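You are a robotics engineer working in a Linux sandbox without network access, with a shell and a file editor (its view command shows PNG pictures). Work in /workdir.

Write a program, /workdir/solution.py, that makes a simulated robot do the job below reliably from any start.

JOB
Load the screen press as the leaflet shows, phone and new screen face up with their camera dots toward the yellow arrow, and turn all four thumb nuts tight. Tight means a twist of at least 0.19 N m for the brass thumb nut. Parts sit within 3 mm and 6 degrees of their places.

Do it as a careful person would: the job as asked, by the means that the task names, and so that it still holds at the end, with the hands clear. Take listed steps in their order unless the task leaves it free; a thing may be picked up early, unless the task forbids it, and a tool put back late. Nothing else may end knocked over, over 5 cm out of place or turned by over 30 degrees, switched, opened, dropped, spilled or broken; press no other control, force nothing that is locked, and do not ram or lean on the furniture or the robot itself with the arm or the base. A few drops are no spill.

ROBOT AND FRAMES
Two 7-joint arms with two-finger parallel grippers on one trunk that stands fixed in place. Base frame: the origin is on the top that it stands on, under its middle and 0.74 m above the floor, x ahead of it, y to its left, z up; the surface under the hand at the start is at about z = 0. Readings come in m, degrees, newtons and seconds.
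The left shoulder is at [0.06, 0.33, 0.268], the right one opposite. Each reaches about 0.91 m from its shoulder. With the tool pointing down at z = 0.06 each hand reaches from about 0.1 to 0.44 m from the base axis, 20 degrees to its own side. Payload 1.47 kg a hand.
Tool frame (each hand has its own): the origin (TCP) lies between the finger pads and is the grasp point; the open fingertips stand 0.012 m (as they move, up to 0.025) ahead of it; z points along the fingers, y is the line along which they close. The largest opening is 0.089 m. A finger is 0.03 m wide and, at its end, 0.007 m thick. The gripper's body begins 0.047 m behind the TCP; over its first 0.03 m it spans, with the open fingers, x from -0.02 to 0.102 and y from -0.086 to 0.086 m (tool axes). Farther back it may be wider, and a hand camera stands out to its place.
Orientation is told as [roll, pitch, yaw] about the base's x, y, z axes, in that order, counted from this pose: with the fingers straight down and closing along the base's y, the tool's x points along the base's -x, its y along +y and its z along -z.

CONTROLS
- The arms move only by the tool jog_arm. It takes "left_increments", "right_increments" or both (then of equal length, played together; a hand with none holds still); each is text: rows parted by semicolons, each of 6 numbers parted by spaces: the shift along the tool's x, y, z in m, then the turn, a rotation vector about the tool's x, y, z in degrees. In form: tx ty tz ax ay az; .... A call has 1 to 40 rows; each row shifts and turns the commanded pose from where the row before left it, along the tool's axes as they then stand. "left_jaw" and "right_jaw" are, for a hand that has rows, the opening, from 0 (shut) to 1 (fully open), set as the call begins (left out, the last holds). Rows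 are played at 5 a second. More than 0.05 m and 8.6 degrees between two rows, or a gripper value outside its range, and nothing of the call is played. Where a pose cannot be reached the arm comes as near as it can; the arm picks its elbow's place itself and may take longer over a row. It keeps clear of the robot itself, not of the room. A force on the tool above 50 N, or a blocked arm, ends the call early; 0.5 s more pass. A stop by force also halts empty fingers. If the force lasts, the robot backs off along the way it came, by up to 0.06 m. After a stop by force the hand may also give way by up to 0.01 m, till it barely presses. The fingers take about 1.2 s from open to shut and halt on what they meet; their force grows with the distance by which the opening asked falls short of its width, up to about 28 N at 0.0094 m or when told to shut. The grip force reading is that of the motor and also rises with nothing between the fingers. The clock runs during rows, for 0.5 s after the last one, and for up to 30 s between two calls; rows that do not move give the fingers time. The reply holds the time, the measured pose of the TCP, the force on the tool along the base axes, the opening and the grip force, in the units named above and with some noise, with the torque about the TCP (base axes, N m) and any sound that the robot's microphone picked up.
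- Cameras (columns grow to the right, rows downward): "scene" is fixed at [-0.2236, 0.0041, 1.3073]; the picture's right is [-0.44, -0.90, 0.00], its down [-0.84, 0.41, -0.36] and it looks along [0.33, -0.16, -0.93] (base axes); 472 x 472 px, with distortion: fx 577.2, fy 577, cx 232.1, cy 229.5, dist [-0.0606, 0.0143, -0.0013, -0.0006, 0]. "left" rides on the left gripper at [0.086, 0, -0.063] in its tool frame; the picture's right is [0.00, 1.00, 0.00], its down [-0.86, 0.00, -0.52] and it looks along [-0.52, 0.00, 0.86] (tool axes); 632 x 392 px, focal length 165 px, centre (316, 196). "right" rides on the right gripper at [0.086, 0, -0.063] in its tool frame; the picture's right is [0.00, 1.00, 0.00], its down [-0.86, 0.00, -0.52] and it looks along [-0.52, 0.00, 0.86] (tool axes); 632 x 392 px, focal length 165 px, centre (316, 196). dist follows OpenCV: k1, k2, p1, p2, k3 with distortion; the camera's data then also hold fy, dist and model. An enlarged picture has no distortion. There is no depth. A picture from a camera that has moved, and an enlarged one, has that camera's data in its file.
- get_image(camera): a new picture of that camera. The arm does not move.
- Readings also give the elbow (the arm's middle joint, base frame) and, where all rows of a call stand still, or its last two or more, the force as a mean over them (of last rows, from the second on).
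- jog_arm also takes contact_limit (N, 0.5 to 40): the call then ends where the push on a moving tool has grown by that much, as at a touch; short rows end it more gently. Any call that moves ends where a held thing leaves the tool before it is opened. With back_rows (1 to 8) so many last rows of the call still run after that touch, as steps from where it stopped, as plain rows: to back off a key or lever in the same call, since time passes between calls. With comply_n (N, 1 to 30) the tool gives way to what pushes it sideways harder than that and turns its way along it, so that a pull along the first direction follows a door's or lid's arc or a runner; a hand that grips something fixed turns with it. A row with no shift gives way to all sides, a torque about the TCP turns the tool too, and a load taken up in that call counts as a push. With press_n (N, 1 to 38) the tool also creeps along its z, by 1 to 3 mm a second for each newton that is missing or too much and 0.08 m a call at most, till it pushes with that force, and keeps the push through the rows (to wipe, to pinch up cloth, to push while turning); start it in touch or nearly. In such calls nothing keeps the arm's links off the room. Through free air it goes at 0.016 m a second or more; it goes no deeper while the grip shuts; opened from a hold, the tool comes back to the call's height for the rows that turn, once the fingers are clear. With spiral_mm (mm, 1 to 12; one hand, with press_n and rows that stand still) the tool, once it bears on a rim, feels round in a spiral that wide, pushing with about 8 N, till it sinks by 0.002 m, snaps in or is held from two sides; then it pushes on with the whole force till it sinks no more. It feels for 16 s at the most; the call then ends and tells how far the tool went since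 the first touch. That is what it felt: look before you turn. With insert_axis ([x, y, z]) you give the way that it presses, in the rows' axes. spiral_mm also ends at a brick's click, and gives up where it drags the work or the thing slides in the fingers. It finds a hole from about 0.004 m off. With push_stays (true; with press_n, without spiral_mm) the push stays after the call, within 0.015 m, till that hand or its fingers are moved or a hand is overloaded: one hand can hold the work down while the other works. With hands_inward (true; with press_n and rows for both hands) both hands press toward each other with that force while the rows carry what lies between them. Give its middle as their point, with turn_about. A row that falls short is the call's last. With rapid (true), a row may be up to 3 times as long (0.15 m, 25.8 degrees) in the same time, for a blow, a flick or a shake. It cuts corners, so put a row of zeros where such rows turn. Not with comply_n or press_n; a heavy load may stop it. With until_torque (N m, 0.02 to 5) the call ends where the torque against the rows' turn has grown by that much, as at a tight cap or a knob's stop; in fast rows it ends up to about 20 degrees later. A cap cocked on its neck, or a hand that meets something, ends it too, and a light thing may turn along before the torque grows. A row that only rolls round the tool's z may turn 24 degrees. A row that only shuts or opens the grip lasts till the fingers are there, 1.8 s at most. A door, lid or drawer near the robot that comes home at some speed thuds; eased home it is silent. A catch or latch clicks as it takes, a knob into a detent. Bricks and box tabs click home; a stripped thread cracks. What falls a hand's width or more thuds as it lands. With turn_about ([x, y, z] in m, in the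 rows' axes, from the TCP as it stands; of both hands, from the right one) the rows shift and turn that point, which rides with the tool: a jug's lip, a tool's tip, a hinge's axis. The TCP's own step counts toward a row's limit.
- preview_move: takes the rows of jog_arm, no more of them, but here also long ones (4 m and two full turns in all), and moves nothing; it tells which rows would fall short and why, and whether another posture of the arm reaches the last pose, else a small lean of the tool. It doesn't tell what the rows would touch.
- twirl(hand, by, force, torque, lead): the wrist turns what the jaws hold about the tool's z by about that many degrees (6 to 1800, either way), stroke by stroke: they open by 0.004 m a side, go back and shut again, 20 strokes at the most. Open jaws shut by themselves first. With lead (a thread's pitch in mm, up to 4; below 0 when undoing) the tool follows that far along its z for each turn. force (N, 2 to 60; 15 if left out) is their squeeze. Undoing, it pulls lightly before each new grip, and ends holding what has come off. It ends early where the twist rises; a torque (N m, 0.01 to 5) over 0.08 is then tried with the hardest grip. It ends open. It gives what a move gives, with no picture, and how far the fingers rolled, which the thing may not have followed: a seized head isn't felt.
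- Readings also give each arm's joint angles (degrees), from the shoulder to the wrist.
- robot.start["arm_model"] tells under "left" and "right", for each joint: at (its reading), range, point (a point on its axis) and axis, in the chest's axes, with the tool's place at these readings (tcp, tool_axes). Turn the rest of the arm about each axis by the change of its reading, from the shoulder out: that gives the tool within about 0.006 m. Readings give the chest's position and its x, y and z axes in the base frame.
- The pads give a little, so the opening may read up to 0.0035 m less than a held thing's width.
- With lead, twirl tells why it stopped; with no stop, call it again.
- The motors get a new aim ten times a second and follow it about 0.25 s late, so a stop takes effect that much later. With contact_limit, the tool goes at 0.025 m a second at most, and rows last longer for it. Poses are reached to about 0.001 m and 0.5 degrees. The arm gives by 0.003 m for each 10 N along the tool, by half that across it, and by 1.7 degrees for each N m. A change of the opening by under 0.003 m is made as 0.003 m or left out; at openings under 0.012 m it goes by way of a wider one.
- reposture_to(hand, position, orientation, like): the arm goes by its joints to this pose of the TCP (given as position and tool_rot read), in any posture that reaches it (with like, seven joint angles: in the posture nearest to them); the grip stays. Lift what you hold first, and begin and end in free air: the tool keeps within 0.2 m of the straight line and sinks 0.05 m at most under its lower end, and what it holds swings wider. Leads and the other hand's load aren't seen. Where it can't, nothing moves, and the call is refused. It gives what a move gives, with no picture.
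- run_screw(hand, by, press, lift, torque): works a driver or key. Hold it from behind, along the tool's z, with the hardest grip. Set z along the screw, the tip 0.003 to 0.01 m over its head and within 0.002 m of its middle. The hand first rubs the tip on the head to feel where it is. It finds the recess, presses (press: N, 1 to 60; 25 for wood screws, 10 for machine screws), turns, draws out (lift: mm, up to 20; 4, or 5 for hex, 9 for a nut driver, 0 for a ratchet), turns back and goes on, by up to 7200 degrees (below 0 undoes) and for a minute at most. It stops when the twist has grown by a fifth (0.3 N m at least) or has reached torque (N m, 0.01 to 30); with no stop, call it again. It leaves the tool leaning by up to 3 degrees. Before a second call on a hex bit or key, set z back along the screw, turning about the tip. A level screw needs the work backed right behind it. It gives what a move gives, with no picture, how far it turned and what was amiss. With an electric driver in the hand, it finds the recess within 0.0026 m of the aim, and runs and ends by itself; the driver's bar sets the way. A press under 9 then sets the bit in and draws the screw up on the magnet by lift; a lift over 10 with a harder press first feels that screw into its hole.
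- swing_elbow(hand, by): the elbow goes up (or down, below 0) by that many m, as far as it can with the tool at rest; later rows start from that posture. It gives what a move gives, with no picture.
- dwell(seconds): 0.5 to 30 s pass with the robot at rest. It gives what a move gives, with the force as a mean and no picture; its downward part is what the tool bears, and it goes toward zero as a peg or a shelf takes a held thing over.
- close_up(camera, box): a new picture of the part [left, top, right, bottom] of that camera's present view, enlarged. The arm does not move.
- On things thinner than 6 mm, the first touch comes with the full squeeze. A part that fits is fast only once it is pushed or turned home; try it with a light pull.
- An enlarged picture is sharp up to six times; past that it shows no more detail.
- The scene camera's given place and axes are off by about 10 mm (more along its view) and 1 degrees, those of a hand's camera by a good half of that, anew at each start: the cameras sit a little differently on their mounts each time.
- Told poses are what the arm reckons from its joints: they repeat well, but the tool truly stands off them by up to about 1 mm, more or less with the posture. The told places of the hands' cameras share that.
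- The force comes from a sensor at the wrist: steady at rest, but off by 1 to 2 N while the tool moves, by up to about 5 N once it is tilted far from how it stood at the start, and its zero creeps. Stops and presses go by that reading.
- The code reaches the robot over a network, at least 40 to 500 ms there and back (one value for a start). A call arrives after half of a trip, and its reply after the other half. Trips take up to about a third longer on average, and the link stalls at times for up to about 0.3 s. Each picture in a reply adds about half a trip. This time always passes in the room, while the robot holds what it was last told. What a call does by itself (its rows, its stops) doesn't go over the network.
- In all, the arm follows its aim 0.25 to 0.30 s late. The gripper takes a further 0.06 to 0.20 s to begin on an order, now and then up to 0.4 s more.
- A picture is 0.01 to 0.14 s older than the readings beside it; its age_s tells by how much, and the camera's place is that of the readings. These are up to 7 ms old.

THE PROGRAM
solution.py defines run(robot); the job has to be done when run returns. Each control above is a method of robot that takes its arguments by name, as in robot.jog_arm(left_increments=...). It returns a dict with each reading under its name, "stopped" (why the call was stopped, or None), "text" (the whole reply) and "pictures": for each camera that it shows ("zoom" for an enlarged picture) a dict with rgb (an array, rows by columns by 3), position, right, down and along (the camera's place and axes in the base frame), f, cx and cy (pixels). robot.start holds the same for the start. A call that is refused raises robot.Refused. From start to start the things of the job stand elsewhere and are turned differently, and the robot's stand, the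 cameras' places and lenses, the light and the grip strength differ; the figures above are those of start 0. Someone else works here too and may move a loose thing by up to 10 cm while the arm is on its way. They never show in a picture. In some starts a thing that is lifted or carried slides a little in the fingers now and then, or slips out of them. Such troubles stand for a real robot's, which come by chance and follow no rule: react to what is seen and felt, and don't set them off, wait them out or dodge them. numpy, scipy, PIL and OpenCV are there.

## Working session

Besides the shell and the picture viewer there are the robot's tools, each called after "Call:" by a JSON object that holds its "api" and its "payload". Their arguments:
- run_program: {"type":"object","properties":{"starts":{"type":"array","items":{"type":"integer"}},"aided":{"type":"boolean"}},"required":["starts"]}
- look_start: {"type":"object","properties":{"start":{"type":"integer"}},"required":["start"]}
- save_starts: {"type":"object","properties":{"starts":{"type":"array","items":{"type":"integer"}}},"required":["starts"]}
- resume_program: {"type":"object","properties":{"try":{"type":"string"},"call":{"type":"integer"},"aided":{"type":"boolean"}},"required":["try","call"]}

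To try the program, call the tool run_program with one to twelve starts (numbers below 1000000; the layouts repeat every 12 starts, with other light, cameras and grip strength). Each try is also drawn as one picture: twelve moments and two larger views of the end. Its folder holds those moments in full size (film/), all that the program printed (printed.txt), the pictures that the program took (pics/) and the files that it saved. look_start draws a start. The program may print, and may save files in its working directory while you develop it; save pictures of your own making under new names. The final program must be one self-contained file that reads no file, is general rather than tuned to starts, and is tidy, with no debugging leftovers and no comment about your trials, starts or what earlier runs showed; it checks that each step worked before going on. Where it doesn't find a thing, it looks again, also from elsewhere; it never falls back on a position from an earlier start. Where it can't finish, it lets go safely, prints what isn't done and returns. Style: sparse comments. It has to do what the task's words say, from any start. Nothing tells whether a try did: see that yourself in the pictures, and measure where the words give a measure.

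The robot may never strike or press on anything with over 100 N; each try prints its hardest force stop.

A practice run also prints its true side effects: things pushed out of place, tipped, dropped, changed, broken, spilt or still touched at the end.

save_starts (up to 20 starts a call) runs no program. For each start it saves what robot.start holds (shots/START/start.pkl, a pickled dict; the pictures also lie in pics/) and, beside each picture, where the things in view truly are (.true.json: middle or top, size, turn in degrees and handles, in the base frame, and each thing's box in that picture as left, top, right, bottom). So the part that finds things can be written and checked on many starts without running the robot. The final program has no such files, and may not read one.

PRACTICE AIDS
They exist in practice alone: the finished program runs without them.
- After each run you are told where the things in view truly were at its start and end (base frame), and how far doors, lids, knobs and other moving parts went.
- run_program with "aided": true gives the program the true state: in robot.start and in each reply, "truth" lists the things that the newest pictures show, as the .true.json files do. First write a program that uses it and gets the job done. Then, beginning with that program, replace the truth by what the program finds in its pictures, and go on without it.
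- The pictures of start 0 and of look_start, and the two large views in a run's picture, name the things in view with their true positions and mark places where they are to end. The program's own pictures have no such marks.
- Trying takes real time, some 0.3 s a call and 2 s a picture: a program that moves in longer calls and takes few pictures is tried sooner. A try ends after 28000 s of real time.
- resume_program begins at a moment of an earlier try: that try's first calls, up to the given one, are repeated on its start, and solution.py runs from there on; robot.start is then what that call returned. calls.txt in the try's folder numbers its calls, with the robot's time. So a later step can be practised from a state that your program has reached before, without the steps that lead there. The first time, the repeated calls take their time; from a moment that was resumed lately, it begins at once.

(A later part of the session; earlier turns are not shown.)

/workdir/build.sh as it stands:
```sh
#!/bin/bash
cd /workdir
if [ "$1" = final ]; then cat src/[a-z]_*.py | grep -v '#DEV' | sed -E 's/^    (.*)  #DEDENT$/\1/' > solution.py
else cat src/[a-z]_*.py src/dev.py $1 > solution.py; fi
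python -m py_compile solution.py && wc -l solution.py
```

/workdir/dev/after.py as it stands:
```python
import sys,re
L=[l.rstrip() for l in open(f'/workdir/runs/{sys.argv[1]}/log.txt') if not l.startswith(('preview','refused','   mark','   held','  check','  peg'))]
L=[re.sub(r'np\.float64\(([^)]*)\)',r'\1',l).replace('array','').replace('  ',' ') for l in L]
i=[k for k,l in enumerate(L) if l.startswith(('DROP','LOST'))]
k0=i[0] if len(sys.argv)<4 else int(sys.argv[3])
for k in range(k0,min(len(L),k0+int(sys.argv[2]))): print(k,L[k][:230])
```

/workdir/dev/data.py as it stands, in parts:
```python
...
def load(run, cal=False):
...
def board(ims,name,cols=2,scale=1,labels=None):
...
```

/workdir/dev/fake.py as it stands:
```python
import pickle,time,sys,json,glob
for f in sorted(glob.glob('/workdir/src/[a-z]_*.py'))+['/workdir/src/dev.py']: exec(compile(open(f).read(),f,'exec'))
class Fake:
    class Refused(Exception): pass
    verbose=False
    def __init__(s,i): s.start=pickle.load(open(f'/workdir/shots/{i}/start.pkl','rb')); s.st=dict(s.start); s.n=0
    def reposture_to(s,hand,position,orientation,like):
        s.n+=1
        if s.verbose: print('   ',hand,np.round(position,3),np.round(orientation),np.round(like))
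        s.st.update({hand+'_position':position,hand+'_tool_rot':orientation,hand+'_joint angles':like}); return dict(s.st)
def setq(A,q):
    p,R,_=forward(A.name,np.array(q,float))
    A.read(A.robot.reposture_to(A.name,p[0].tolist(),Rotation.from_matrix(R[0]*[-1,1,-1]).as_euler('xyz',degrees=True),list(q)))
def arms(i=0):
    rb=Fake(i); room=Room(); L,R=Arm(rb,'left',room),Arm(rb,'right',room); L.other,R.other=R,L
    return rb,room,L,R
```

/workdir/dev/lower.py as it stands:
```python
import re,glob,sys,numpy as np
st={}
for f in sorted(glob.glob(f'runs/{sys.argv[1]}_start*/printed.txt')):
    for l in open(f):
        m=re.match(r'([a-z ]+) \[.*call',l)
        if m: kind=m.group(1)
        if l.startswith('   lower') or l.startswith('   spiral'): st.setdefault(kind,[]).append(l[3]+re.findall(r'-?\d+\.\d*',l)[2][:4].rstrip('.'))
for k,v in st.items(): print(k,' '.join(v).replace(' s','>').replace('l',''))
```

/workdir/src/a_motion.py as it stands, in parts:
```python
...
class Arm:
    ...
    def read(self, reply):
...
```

```bash
cd /workdir && python dev/lower.py 030 | cut -c1-900; grep -B4 -H -E 'STOP.*left the tool' runs/016_start27/printed.txt runs/030_*/printed.txt runs/033_start5[04]/log.txt runs/033_start61/log.txt | cut -c6-210 | sed 's/printed.txt//; s/log.txt//' | head -70
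```

```text
red peg 9.11>-0.9 -0.8 -0.2 0.73>0.13 0.05 -0.4 0.04 0.43 10.1>0 11.0>1.13 0.39 -0.3 8.36>-0.7 0.02 -0.3 -0.1 9.77>-0.3 1.44>0.84 0.14 -0.0 9.32>-0.7 8.6>0.2 5.68>-0.5 0.28 10.5>0.2 0.3 -0.0 0.04 8.65>-2.2 -0.1 -0.0 -0.3 10.0>-0.1 -0.3 11.0>0.87 -0.3 -0.2 -0.6 -0.1 0.63>0.33 0.12 2.02>0.52 8.37>-0.5 0.11 0.38 0.46 -0.1 0.31
bed mat 1.22 1.59 0.96 1.87 1.21 1.81 3.19 1.58 1.08 0.67 1.23 0.98
phone -0.0 0.18 -0.2 -0.2 -0.3 -0.0 -0.0 -0.2 -0.3 0.01 0.04 0.2
new screen 0.6 2.43 1.4 1.05 0.74 1.4 0.05 0.27 0.97 0.35 0.73 1.01
cushion pad 1.53 0.34 0.62 0.82 0.29 0.79 0.16 2.01 0.96 0.92
pressure plate -0.2 2.73 2.73 2.33 2.23 2.03 -0.3 0.16 0.62 -0.1 -0.1 0.04 0.37 -0.8 0.6
white sleeve -0.4 47.3>-0.6 0.07 -0.3 46.8>-0.8 47.3>-1.7 0.1 -0.1 30.6>3.39 2.89>-3.5 46.8>-1.6 -0.0 4.41>-0.8 47.3>-0.4 46.9>-0.8 31.4>-0.2 0.37 25.4>-1.0 -0.5 13.6>-0.9 30.3>-1.6 -0.3 47.0>-1.1 -0.6 -0.3 0.1 46.8>-0.7 31.4>-1.4 37.2>-0.9 46.6>-0.5 46.5>-0.4 46.7>-0.5 46.4>-0.4 46.8>-0.4 17.9>0.12 47.5>-0.5 31.4>-1.3 3.41>-1.0
cross bar 22.7>-0.0 -1.0 22.1>6.27 22.0>-0.4 5.48>-0.7 19.9>-1.4 -1.0 4.71>-1.0 20.9>-0.5 7.36>-0.4 21.0>-0.5 4.3>-1.7 20.2>-0.0 22.9>0.01 -0.8 23.2>1.49 4.13>-0.9 6.05>-0.5 21.0>-0.3
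thumb nut 8.2>-1.8 8.61>-1.0 8.74>-0.8 7.51>-5.3 7.87>-1.3 -0.1 -0.0 0.12 -0.3 -0.1 -1.3 -0.4 -0.3 -0.5 7.47>-0.8 -1.7 -1.2 8.52>-0.7 8.48>-1.0 7.91>-1.9 8.06>-2.3 6.39>-10 7.52>-3.9 10.6>0.21 7.92>-0.4 -0.0 0.45 2.46>-0.2 9.05>-0.3 -0.2
job token -0.4 0.48 -0.2 -0.9 -0.1 0.59>-0.1
030_start38/-  near -1 0 True [-0.3 -0.2 -0.1] 0.85 [-0.  -0.1  0.3] 0.82 [  43.  -24.  -56.  165.  143.  -34. -158.]
030_start38/-   held [-2.63 -0.27 -0.8 ] [0.  0.8 0.9] 0.82 0.0585
030_start38/-   held [-3.7  -0.35  1.27] [-0.   0.8  0.6] 0.75 0.058
030_start38/-refused right [  58.  -26.  -58.  119.  157.  -77. -153.] [-60.  22. 116. 145. 153. -48.  76.] [ 0.233 -0.173  0.125] it found no way there; nothing moved
030_start38/:STOP 403 reposture_to stopped (right hand): the held thing left the tool; the commanded pose is now the measured one

030_start40/-thumb nut [ 0.08  -0.502  0.006] 0.84 call 748
030_start40/-  seen right [ 0.0796 -0.502   0.0067] [-0.3  0.3  0.5] 0.82 2
030_start40/-  near -15 0 True [ 0.5 -0.3  0.3] 0.91 [-0.1 -0.1 -0.3] 0.83 [-27. -10. -50. 159. 164. -28. 133.]
030_start40/-   held [ 1.09  0.72 -0.22] [ 0.  -0.2  0. ] 0.82 0.0259
030_start40/:STOP 767 jog_arm stopped in row 5 (right hand): the held thing left the tool; the commanded pose is now the measured one

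030_start41/-thumb nut [ 0.302 -0.58   0.011] 0.93 call 729
030_start41/-  seen right [ 0.3048 -0.5848  0.0067] [ 2.8 -5.2 -4.8] 0.86 2
030_start41/-  near -165 0 True [-0.6 -0.4  0.3] 0.88 [-0.  -0.1 -0.2] 0.83 [-88.  32.  55. 123. 141. -44. -23.]
030_start41/-   held [ 0.62 -1.21 -0.17] [-0.  -1.1  0. ] 0.91 0.026
030_start41/:STOP 751 jog_arm stopped in row 6 (right hand): the held thing left the tool; the commanded pose is now the measured one

030_start42/-  near 3 0 True [-0.7  0.2 -0.4] 0.78 [-0.3  0.1  0.1] 0.77 [  48.  -27.  -53.  168.  142.  -35. -152.]
030_start42/-   held [-1.69  0.55  0.2 ] [0.1 0.5 0.3] 0.72 0.0581
030_start42/-   held [-2.35  0.56  2.38] [ 0.1 -0.  -0.2] 0.75 0.0581
030_start42/-refused right [  59.  -27.  -58.  119.  156.  -78. -150.] [-62.  19. 117. 144. 156. -47.  73.] [ 0.232 -0.171  0.125] it found no way there; nothing moved
030_start42/:STOP 382 reposture_to stopped (right hand): the held thing left the tool; the commanded pose is now the measured one

033_start50/-bed mat [ 0.206 -0.093  0.015] [0.02 0.27 0.96] 0.78 call 533
033_start50/-  seen left [ 0.2068 -0.0926  0.0147] [0.5 0.1 0.1] 0.81 2
033_start50/-  near [179. -16.   1.] [-1.3  0.1  0.2] 0.81 [-0.3 -0.  -0.4] 0.76 [ 164.  -49. -100.  140.  -74.   39.  -63.]
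033_start50/-   touched [-0.5  0.3  1.3]
033_start50/:STOP 553 jog_arm stopped in row 4 (left hand): the held thing left the tool; the commanded pose is now the measured one

033_start50/-bed mat [ 0.206 -0.092  0.014] [0.   0.27 0.96] 0.79 call 1771
033_start50/-  seen left [ 0.2063 -0.0921  0.0147] [0.  0.1 0.5] 0.82 2
033_start50/-  near [ -0. -16.   0.] [-0.4  0.2 -0.4] 0.77 [-0.1  0.1 -0.1] 0.78 [151.  41. -80. 140.  78.  44.  13.]
033_start50/-   touched [-0.2 -0.   1.3]
033_start50/:STOP 1791 jog_arm stopped in row 4 (left hand): the held thing left the tool; the commanded pose is now the measured one

033_start50/-bed mat [ 0.207 -0.092  0.014] [0.   0.27 0.96] 0.83 call 2425
033_start50/-  seen left [ 0.2068 -0.0922  0.0143] [ 0.3 -0.   0.1] 0.81 2
033_start50/-  near [ -1. -16.   0.] [-0.4 -0.   0. ] 0.8 [-0.1  0.   0.1] 0.8 [151.  39. -79. 140.  77.  42.  14.]
033_start50/-   touched [0.2 0.4 1.1]
033_start50/:STOP 2445 jog_arm stopped in row 3 (left hand): the held thing left the tool; the commanded pose is now the measured one

033_start54/-red peg [ 0.34  -0.119  0.007] [0.93 0.36 0.  ] 0.71 call 435
033_start54/-  seen right [ 0.3415 -0.1174  0.0026] [ 1.4  1.4 -4.5] 0.81 2
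033_start54/-  near [ 21.  11. -28.] [-0.4 -0.2  0.1] 0.88 [-0.3 -0.1  0. ] 0.82 [ 160.  -43. -102.  162.   66.  -60.  -46.]
033_start54/-   touched [ 1.3 -0.2  0.9]
033_start54/:STOP 456 jog_arm stopped in row 5 (right hand): the held thing left the tool; the commanded pose is now the measured one

033_start61/-  check red peg [-0.5 -0.  -0.1] 0.4 0.56 True
033_start61/-red peg [0.287 0.178 0.015] [0. 0. 1.] 0.88 call 191
033_start61/-  seen left [0.287  0.1783 0.0157] [-0.3  0.3  0.3] 0.84 2
033_start61/-  near [-0.  0. -0.] [ 0.2 -0.2 -0.2] 0.97 [-0.  -0.1 -0.4] 0.87 [ 156.   42. -112.  164.   54.   50.   -4.]
033_start61/:STOP 215 jog_arm stopped in row 6 (left hand): the held thing left the tool; the commanded pose is now the measured one
```

```bash
cd /workdir && python dev/after.py 033_start51 42 7 | cut -c1-170; echo; python dev/after.py 033_start55 45 17 | cut -c1-170
```

```text
7 DROP red peg [ 0.402 -0.258 0.126] call 99
8 TROUBLE forced drop
9 LOST red peg [ 0.402 -0.2583 0.1254]
10  found [(([ 0.397, -0.259, 0.004]), ([ 0.97, -0.23, 0. ]), 0.96), (([0.416, 0.009, 0.015]), ([0., 0., 1.]), 0.93), (([ 0.398, -0.095, 0.016]), ([0., 0., 1.]), 0.9)] ca
11  truth [([0.397, -0.095, 0.016], 0, [0.0, 0.031]), ([0.397, -0.258, 0.004], 90, [-0.001, 0.009])]
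12 red peg [ 0.397 -0.259 0.004] [ 0.97 -0.23 0. ] 0.96 call 112
13  seen right [ 0.3975 -0.259  0.0043] [-0. -0.1 0.3] 0.96 2
14  near [167.  0.  0.] [-0.1 -0.2 -0.2] 0.95 [-0.2 -0.1 0.1] 0.93 [ 146. -34. -121. 126. 137. -44.  68.]
15  aside [ 0.38 -0.2  0.004] [-0.6 0.  0.6]
16 red peg [ 0.38 -0.2  0.004] [1. 0. 0.] 1.0 call 140
17  seen right [ 0.3795 -0.2004 0.0038] [-0.5 -0.4 -0.2] 0.96 2
18  near [180.  0. -0.] [ 0.3 -0.3 -0.1] 0.97 [-0.1 -0.2 0.4] 0.9 [ 155. -35. -118. 127. 134. -45.  68.]
19  aside [ 0.38 -0.2  0.004] [-0.1 -0.4 0.1]
20 red peg [ 0.38 -0.2  0.004] [1. 0. 0.] 1.0 call 163
21  seen right [ 0.38  -0.2012 0.0039] [ 0. -1.2 -0.1] 0.96 2
22  near [-180.  0.  -0.] [ 0. -0.1 -0.1] 0.97 [-0. -0. 0.] 0.95 [ 154. -36. -117. 127. 133. -45.  68.]
23  aside [ 0.38 -0.2  0.004] [0. 0.3 0.1]
24 red peg [ 0.38 -0.2  0.004] [1. 0. 0.] 1.0 call 191
25  seen right [ 0.3799 -0.1998 0.004 ] [-0.1 0.2 0. ] 0.96 2
26  near [179.  0.  0.] [ 0.3 -0.4 -0.1] 0.97 [-0.2 -0.3 0.4] 0.89 [ 154. -36. -118. 127. 134. -45.  68.]
27  aside [ 0.38 -0.2  0.004] [-0.3 -0.1 -0.8]
28 red peg [ 0.38 -0.2  0.004] [1. 0. 0.] 1.0 call 219
29  seen right [ 0.3803 -0.2003 0.0035] [ 0.3 -0.3 -0.5] 0.95 2
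30  near [180.  0.  0.] [ 0.2 -0.5 -0. ] 0.97 [-0.2 -0.3 0.5] 0.84 [ 154. -36. -117. 127. 133. -46.  69.]
31  aside [ 0.38 -0.2  0.004] [0.2 0.1 0.1]
32 red peg [ 0.38 -0.2  0.004] [1. 0. 0.] 1.0 call 247
33  seen right [ 0.3801 -0.2008 0.0036] [ 0.1 -0.8 -0.4] 0.96 2
34  near [180. -0.  0.] [ 0.2 -0.3 -0. ] 0.97 [-0.1 -0.2 0.3] 0.91 [ 154. -36. -116. 127. 132. -46.  70.]
35  aside [ 0.38 -0.2  0.004] [ 0.2 0.2 -0. ]
36 red peg [ 0.38 -0.2  0.004] [1. 0. 0.] 1.0 call 275
37  seen right [ 0.3803 -0.2002 0.0035] [ 0.3 -0.2 -0.5] 0.95 2
38  near [180.  0.  0.] [ 0.4 -0.3 -0. ] 0.97 [-0. -0.2 0.4] 0.9 [ 153. -37. -116. 127. 132. -46.  70.]
39  aside [ 0.38 -0.2  0.004] [ 0.3 0.1 -0. ]
40 red peg [ 0.38 -0.2  0.004] [1. 0. 0.] 1.0 call 303
41  seen right [ 0.3804 -0.2006 0.0038] [ 0.4 -0.6 -0.2] 0.95 2
42  near [180. -0.  0.] [ 0.3 -0.3 -0.1] 0.97 [-0.1 -0.2 0.3] 0.91 [ 154. -37. -116. 127. 132. -46.  70.]
43  aside [ 0.38 -0.2  0.004] [-0.1 0.2 -0.1]
44 red peg [ 0.38 -0.2  0.004] [1. 0. 0.] 1.0 call 328
45  seen right [ 0.38  -0.2006 0.0037] [ 0. -0.6 -0.3] 0.95 2
46  near [-180.  0.  -0.] [ 0.3 -0.3 -0. ] 0.96 [-0.1 -0.2 0.3] 0.91 [ 153. -37. -116. 127. 132. -46.  70.]
47  aside [ 0.38 -0.2  0.004] [ 0.2 -0.1 0.8]
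48 red peg [ 0.38 -0.2  0.004] [1. 0. 0.] 1.0 call 356

17 red peg [0.142 0.174 0.004] [-0.71 -0.7  0. ] 0.94 call 208
18  seen left [0.1428 0.1748 0.0041] [0.3 0.4 0.1] 0.95 2
19  near [-136.  14. -14.] [-0.9 -0.5 0.2] 0.91 [-0.  0.2 -0.3] 0.9 [ 75. -30.  4. 179. -21. 44. -41.]
20  aside [ 0.3  -0.28  0.004] [ 0. -0.3 -0.7]
21 red peg [ 0.3  -0.28  0.004] [ 1. -0. 0.] 1.0 call 236
22  seen right [ 0.2995 -0.2814 0.0039] [-0.5 -1.4 -0.1] 0.94 2
23  near [179.  0. -0.] [-0.2 0.1 0.2] 0.94 [-0.  0.1 -0.1] 0.92 [ 133. -14. -113. 146. 155. -31.  41.]
24  aside [ 0.3  -0.28  0.004] [-0.1 0.9 -0.7]
25 red peg [ 0.3  -0.28  0.004] [ 1. -0. 0.] 1.0 call 266
26  seen right [ 0.3007 -0.2799 0.0039] [ 0.7 0.1 -0.1] 0.95 2
27  near [180. -0.  0.] [-0.4 -0.1 0.2] 0.94 [-0.1 -0.  0. ] 0.93 [ 128. -18. -105. 147. 146. -33.  51.]
28   touched [-0.5 0. -0.1]
29  aside [ 0.3  -0.28  0.004] [-0.3 0.3 -0.3]
30 red peg [ 0.3  -0.28  0.004] [0.98 0.17 0. ] 1.0 call 292
31  seen right [ 0.2999 -0.28  0.0039] [-0.1 -0. -0.1] 0.95 2
32  near [-170.  0.  -0.] [-0. -0.1 0.3] 0.92 [-0. -0.1 0.2] 0.92 [ 126. -19. -103. 147. 146. -33.  42.]
33  aside [ 0.3  -0.28  0.004] [0.3 1.1 0. ]
34 red peg [ 0.3  -0.28  0.004] [0.98 0.17 0. ] 1.0 call 320
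35  seen right [ 0.3001 -0.2788 0.0038] [ 0.1 1.2 -0.2] 0.94 2
36  near [-170.  0.  0.] [-0.3 -0.  0.2] 0.91 [-0. -0. -0.] 0.92 [ 126. -19. -103. 147. 145. -33.  42.]
37  aside [ 0.3  -0.28  0.004] [-0.4 0.1 -0.5]
38 red peg [ 0.3  -0.28  0.004] [0.98 0.17 0. ] 1.0 call 348
39  seen right [ 0.2997 -0.2809 0.0043] [-0.3 -0.9 0.3] 0.94 2
40  near [-170.  0.  -0.] [-0.5 0.1 0.1] 0.92 [-0.1 0.1 -0.2] 0.9 [ 126. -18. -104. 147. 146. -33.  42.]
41  aside [ 0.3  -0.28  0.004] [ 0.2 -1. -0.2]
42 red peg [ 0.3  -0.28  0.004] [0.98 0.17 0. ] 1.0 call 376
43  seen right [ 0.3006 -0.2817 0.0039] [ 0.6 -1.7 -0.1] 0.95 2
44  near [-170.  0.  -0.] [-0.3 -0.  0.3] 0.92 [-0. 0. -0.] 0.93 [ 126. -19. -103. 147. 145. -33.  43.]
45  aside [ 0.3  -0.28  0.004] [ 0.3 0.5 -0.7]
46 red peg [ 0.3  -0.28  0.004] [0.98 0.17 0. ] 1.0 call 404
47  seen right [ 0.3012 -0.2798 0.0041] [1.2 0.2 0.1] 0.94 2
48  near [-170.  0.  0.] [-0.2 -0.  0.1] 0.91 [-0.1 -0. -0. ] 0.92 [ 127. -19. -104. 147. 145. -33.  43.]
49  aside [ 0.3  -0.28  0.004] [ 0.2 0.2 -0. ]
50 red peg [ 0.3  -0.28  0.004] [0.98 0.17 0. ] 1.0 call 432
51  seen right [ 0.3001 -0.28  0.0041] [ 0.1 -0.  0.1] 0.95 2
52  near [-170.  0.  0.] [-0.2 -0.1 0.2] 0.92 [-0.1 -0.1 0.1] 0.92 [ 126. -19. -103. 147. 145. -34.  42.]
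53   touched [-0.4 0.3 -0.3]
54  aside [ 0.3  -0.28  0.004] [ 0.1 -0.1 0.2]
55 red peg [ 0.3  -0.28  0.004] [0.98 0.17 0. ] 1.0 call 457
56  seen right [ 0.3002 -0.2804 0.0036] [ 0.2 -0.4 -0.4] 0.95 2
57  near [-170.  -0.  -0.] [ 0.1 -0.1 0.3] 0.91 [ 0.1 -0.  0.2] 0.91 [ 127. -19. -103. 147. 144. -33.  44.]
58  aside [ 0.3  -0.28  0.004] [ 0.2 0.2 -0.4]
59 red peg [ 0.3  -0.28  0.004] [0.98 0.17 0. ] 1.0 call 485
60  seen right [ 0.3  -0.2801 0.0042] [ 0. -0.1 0.2] 0.95 2
61  near [-170.  0.  -0.] [-0.4 0.1 0.2] 0.9 [-0.  0.1 -0.2] 0.9 [ 126. -19. -103. 147. 145. -33.  43.]
```

```bash
cd /workdir && python dev/after.py 033_start54 62 29 | grep -vE 'PRESS|AUDIT' | cut -c1-130; echo; python dev/after.py 033_start57 300 12 | grep -vE 'PRESS|AUDIT' | cut -c1-130 | awk 'NR<22 || /STOP|TROUBLE/' | head -50
```

```text
29 red peg [ 0.143 -0.196 0.004] [0.96 0.28 0. ] 0.61 call 218
30 TROUBLE there is no way to grip the red peg
31 red peg [ 0.143 -0.196 0.004] [0.96 0.28 0. ] 0.61 call 218
32 TROUBLE there is no way to grip the red peg
33 red peg [ 0.143 -0.196 0.004] [0.96 0.28 0. ] 0.61 call 218
34 TROUBLE there is no way to grip the red peg
35 red peg [ 0.143 -0.196 0.004] [0.96 0.28 0. ] 0.61 call 218
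36 TROUBLE there is no way to grip the red peg
37 red peg [ 0.143 -0.196 0.004] [0.96 0.28 0. ] 0.61 call 218
38 TROUBLE there is no way to grip the red peg
39 red peg [ 0.143 -0.196 0.004] [0.96 0.28 0. ] 0.61 call 218
40 TROUBLE there is no way to grip the red peg
43 red peg [ 0.341 -0.118 0.004] [0.93 0.35 0. ] 0.87 call 236
44  seen right [ 0.3412 -0.1178 0.0034] [-0.2 0.1 -0.6] 0.61 2
45  near [ 20. 11. -28.] [ 0.1 0.1 -0. ] 0.89 [ 0.1 0.1 -0.2] 0.69 [ 166. -26. -107. 165.  64. -45. -34.]
46   touched [ 0.7 -0.1 2. ]
47 TROUBLE the fingers meet something beside the red peg
50 red peg [ 0.341 -0.118 0.003] [0.94 0.35 0. ] 0.61 call 271
51  seen right [ 0.3414 -0.1176 0.0036] [0.2 0.3 0.2] 0.81 2
52  near [-160.  0.  0.] [ 0.3 0.1 -0.1] 0.59 [0.1 0. 0. ] 0.73 [ 164. -46. -108. 127. 122. -54.  72.]
53   touched [-0.3 0.9 14.6]
54 TROUBLE the fingers meet something beside the red peg
57 red peg [ 0.341 -0.118 0.004] [0.94 0.35 0. ] 0.81 call 305
58  seen left [ 0.3425 -0.1174 0.004 ] [1.1 0.2 0.5] 0.81 2
59  near [-159.  10. -26.] [-0.6 0.1 0.1] 0.3 [-0.  0.1 -0.2] 0.62 [ 16. 49. 62. 111. -77. 74. -44.]
60 TROUBLE the red peg has moved
63 red peg [ 0.342 -0.117 0.004] [0.93 0.36 0. ] 0.81 call 337
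64  seen left [ 0.3426 -0.1176 0.0039] [ 0.1 -0.2 -0.1] 0.82 2
65  near [-159.  10. -26.] [-0.1 -0.1 0. ] 0.3 [ 0.  0.1 -0.1] 0.62 [ 18. 46. 59. 111. -75. 71. -45.]
66 TROUBLE the red peg has moved
69 red peg [ 0.343 -0.118 0.004] [0.93 0.36 0. ] 0.82 call 366
70  seen left [ 0.3424 -0.1174 0.0038] [-0.2 0.2 -0.1] 0.83 2
71  near [-159.  10. -26.] [-0.2 -0.4 0. ] 0.29 [-0.  0.1 -0.2] 0.64 [ 21. 43. 54. 111. -72. 68. -46.]
72 TROUBLE the red peg has moved
75 red peg [ 0.342 -0.117 0.004] [0.93 0.36 0. ] 0.83 call 395
76  seen left [ 0.3426 -0.1174 0.0036] [ 0.2 0. -0.2] 0.8 2
77  near [-159.  10. -26.] [0.4 0.2 0. ] 0.29 [-0.  0.1 -0.1] 0.58 [ 26. 39. 48. 112. -67. 64. -47.]
78 TROUBLE the red peg has moved
81  found [(([ 0.34 , -0.119, 0.007]), ([0.93, 0.36, 0. ]), 0.71)] call 435
82  truth [([0.343, -0.118, 0.004], 90, [-0.001, 0.009]), ([0.258, -0.139, 0.022], 0, [0.006, 0.037]), ([0.166, -0.19, 0.022], 0, 
83 red peg [ 0.34 -0.119 0.007] [0.93 0.36 0. ] 0.71 call 435
84  seen right [ 0.3415 -0.1174 0.0026] [ 1.4 1.4 -4.5] 0.81 2
85  near [ 21. 11. -28.] [-0.4 -0.2 0.1] 0.88 [-0.3 -0.1 0. ] 0.82 [ 160. -43. -102. 162.  66. -60. -46.]
86   touched [ 1.3 -0.2 0.9]
87 STOP 456 jog_arm stopped in row 5 (right hand): the held thing left the tool; the commanded pose is now the measured one
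88 TROUBLE stopped in row 5 (right hand): the held thing left the tool; the commanded pose is now the measured one
89 LOST red peg [ 0.3075 -0.1304 0.1068]
90  found [(([ 0.43 , -0.109, 0.003]), ([-0.95, 0.3 , 0. ]), 0.72), (([ 0.145, -0.2 , 0.004]), ([-0.88, -0.48, 0. ]), 0.62), (([ 0

12 red peg [ 0.173 -0.184 0.023] [0.82 0.58 0. ] 0.91 call 112
13  seen left [ 0.1756 -0.1835 0.0213] [ 2.5 0.6 -1.7] 0.9 2
14  seen right [ 0.1736 -0.1842 0.0202] [-2. -0.7 -1.1] 0.89 2
15  near [-145.  -0.  0.] [ 0.6 0.2 -0. ] 0.89 [ 0.1 -0.1 0.5] 0.89 [104. -8. -47. 156. 168. -31. 32.]
16   touched [-0.4 0.4 1.3]
17  aside [ 0.38 -0.22  0.004] [-0.2 -0.1 0.5]
18 red peg [ 0.38 -0.22  0.004] [ 1. -0. 0.] 1.0 call 151
19  seen right [ 0.3796 -0.221  0.0043] [-0.4 -1.  0.3] 0.96 2
20  near [-180.  0.  0.] [-0.3 0. -0. ] 0.96 [-0.1 0. -0.1] 0.96 [ 154. -31. -122. 128. 140. -42.  59.]
21  aside [0.3  0.08 0.004] [ 0.4 -0.4 -1.1]
22 red peg [0.3  0.08 0.004] [0. 1. 0.] 1.0 call 201
23  seen left [0.3022 0.08  0.0039] [ 2.2 -0. -0.1] 0.91 2
24  near [-90.  0. -0.] [ 0.3 0. -0.2] 0.81 [ 0.1 -0.1 0.1] 0.86 [139. 16. -88. 153. 32. 31. -66.]
25  aside [0.3  0.08 0.004] [ 0.2 0.1 -0.4]
26 red peg [0.3  0.08 0.004] [0. 1. 0.] 1.0 call 229
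27  seen left [0.2995 0.0801 0.0046] [-0.5 0.1 0.6] 0.9 2
28  near [-90. -0.  0.] [ 0.2 -0.3 -0.2] 0.81 [ 0.1 -0.2 0.1] 0.84 [140. 18. -89. 153. 35. 32. -69.]
29  aside [0.3  0.08 0.004] [0. 0.1 0.2]
30 red peg [0.3  0.08 0.004] [0. 1. 0.] 1.0 call 255
31  seen left [0.3001 0.0803 0.005 ] [0.1 0.3 1. ] 0.91 2
32  near [-90.  0. -0.] [-0.1 -0.4 -0.3] 0.83 [-0. -0.2 -0.1] 0.86 [141. 19. -89. 152. 36. 33. -70.]
45 STOP 355 jog_arm stopped in row 1 (left hand): the force on the tool passed its limit at 50 N (the readings are from after the 
201 STOP 1371 jog_arm stopped in row 1 (left hand): the force on the tool passed its limit at 50 N (the readings are from after th
214 TROUBLE the red peg has moved
218 TROUBLE the red peg has moved
222 TROUBLE the red peg has moved
242 TROUBLE the red peg is not where it was
246 TROUBLE there is no way to grip the red peg
248 TROUBLE there is no way to grip the red peg
250 TROUBLE there is no way to grip the red peg
252 TROUBLE there is no way to grip the red peg
254 TROUBLE there is no way to grip the red peg
256 TROUBLE there is no way to grip the red peg
258 TROUBLE there is no way to grip the red peg
260 TROUBLE there is no way to grip the red peg
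262 TROUBLE there is no way to grip the red peg
267 TROUBLE forced drop
```

```bash
cd /workdir && python dev/after.py 033_start57 8 40 | cut -c1-330; grep -n -B8 'STOP 355' runs/033_start57/log.txt | cut -c1-250; cat > dev/show.py <<'E'
exec(open('dev/data.py').read())
ims=[];lab=[]
for spec in sys.argv[2:]:
    run,calls=spec.split(':'); V,E=load(run,True)
    for c in calls.split(','):
        v=min(V,key=lambda v:abs(v.call-int(c))); ims.append(255*(v.rgb/255.)**.7); lab.append(f'{run[-2:]} {v.call} {v.tag}')
board(ims,'a',int(sys.argv[1]),2/int(sys.argv[1]),lab)
E
python dev/show.py 3 033_start54:212,285,325 033_start58:268,271,274 033_start52:572,575,578 033_start50:307,310,313
```

```text
40  near [-90.  0.  0.] [ 0.2 -0.3 -0.3] 0.83 [ 0. -0.2 -0. ] 0.85 [138. 17. -88. 152. 34. 32. -68.]
41  aside [0.3  0.08 0.004] [0.6 0.5 0. ]
42 red peg [0.3  0.08 0.004] [0. 1. 0.] 1.0 call 333
43  seen left [0.2981 0.0799 0.0045] [-1.9 -0.1 0.5] 0.9 2
44  near [-89. -0.  0.] [ 0.2 -0.5 -0.3] 0.81 [ 0. -0.3 -0.1] 0.84 [141. 18. -89. 152. 36. 32. -69.]
45 STOP 355 jog_arm stopped in row 1 (left hand): the force on the tool passed its limit at 50 N (the readings are from after the stop); the commanded pose is now the measured one
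46  aside [0.3  0.08 0.004] [-0.5 -0.2 0. ]
47 red peg [0.3  0.08 0.004] [0. 1. 0.] 1.0 call 357
54-  aside [0.3   0.08  0.004] [ 0.1 -0.3  0. ]
55-red peg [0.3   0.08  0.004] [0. 1. 0.] 1.0 call 309
56-  seen left [0.3027 0.0803 0.0046] [2.7 0.3 0.6] 0.92 2
57-  near [-90.   0.   0.] [ 0.2 -0.3 -0.3] 0.83 [ 0.  -0.2 -0. ] 0.85 [138.  17. -88. 152.  34.  32. -68.]
58-  aside [0.3   0.08  0.004] [0.6 0.5 0. ]
59-red peg [0.3   0.08  0.004] [0. 1. 0.] 1.0 call 333
60-  seen left [0.2981 0.0799 0.0045] [-1.9 -0.1  0.5] 0.9 2
61-  near [-89.  -0.   0.] [ 0.2 -0.5 -0.3] 0.81 [ 0.  -0.3 -0.1] 0.84 [141.  18. -89. 152.  36.  32. -69.]
62:STOP 355 jog_arm stopped in row 1 (left hand): the force on the tool passed its limit at 50 N (the readings are from after the stop); the commanded pose is now the measured one
```

View /workdir/v/a.png

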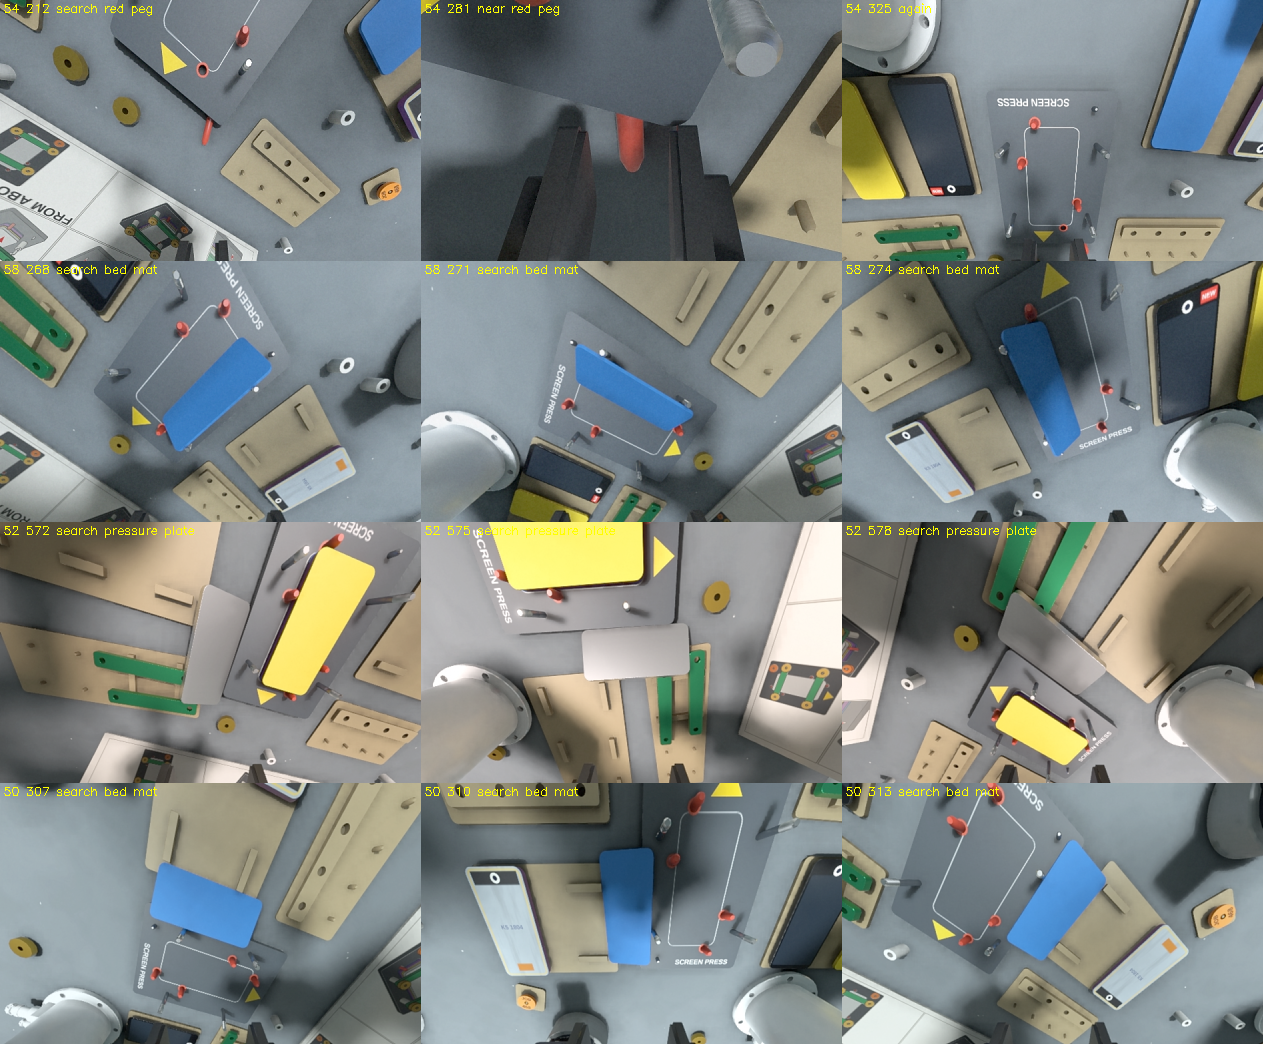

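```bash
cd /workdir && ./build.sh >/dev/null && cat dev/fake.py; sed -n '60,$p' dev/data.py; cat dev/t22.py | head -40
```

```text
import pickle,time,sys,json,glob
for f in sorted(glob.glob('/workdir/src/[a-z]_*.py'))+['/workdir/src/dev.py']: exec(compile(open(f).read(),f,'exec'))
class Fake:
    class Refused(Exception): pass
    verbose=False
    def __init__(s,i): s.start=pickle.load(open(f'/workdir/shots/{i}/start.pkl','rb')); s.st=dict(s.start); s.n=0
    def reposture_to(s,hand,position,orientation,like):
        s.n+=1
        if s.verbose: print('   ',hand,np.round(position,3),np.round(orientation),np.round(like))
        s.st.update({hand+'_position':position,hand+'_tool_rot':orientation,hand+'_joint angles':like}); return dict(s.st)
def setq(A,q):
    p,R,_=forward(A.name,np.array(q,float))
    A.read(A.robot.reposture_to(A.name,p[0].tolist(),Rotation.from_matrix(R[0]*[-1,1,-1]).as_euler('xyz',degrees=True),list(q)))
def arms(i=0):
    rb=Fake(i); room=Room(); L,R=Arm(rb,'left',room),Arm(rb,'right',room); L.other,R.other=R,L
    return rb,room,L,R
    for l in open(f'/workdir/runs/{run}/log.txt'):
        if l.startswith('calibrated'):
            b=re.findall(r'\[([^\]]*)\]',l); p=np.array(b[2].split(),float); yaw=float(l.split(']')[3].split()[0]); out[l.split()[1]]=Part(PRESS,p,turn(UP,yaw))
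    return out
exec(open('dev/data.py').read())
LF=pickle.load(open('dev/leaf.pkl','rb'))
def park(self):
    p = np.array([.32, .37, .17] if self.name == 'left' else [.27, -.55, .16])
    setq(self,[q for side in range(0, 360, 45) for q in self.postures(p, tool_axes(side), (0, -150, 150))][0])
for s in map(int,sys.argv[1:]):
    J=Job(Fake(s%12)); J.room.leaflet=LF[s]
    for a in J.arms[::-1]: a.press=Part(PRESS,[.232,-.172,.016]); park(a)
    J.loose=[true_part(t) for t in pickle.load(open(glob.glob(f'runs/01[23]_start{s}')[0]+'/things.pkl','rb')) if t['name'].split()[-1] in BY]
    for p in J.loose:
        if p.kind.label and p.R[0,0]<0: p.R=p.R@turn(UP,180)
    out=[];t0=time.time()
    for place in list(J.todo):
        c=sorted([p for p in J.loose if p.kind is place.kind],key=lambda p:p.p[1])
        if c:
            try:
                way,direct=J.plan_grip(c[0],place); lean=-math.degrees(math.asin(way.R[2,0]))
                if not direct or abs(lean)>1 or min(abs(wrap(way.arm.swivel(way.postures[0])-u)) for u in way.arm.usual)>3: out.append((place.kind.name,c[0].p.round(3).tolist(),way.arm.name,direct,round(lean),round(way.arm.swivel(way.postures[0]))))
            except Trouble as e: out.append((str(e),c[0].p.round(3).tolist()))
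            J.loose.remove(c[0])
        J.fitted.append(place)
    print(s,'%.1fs'%(time.time()-t0),out,flush=True)
```

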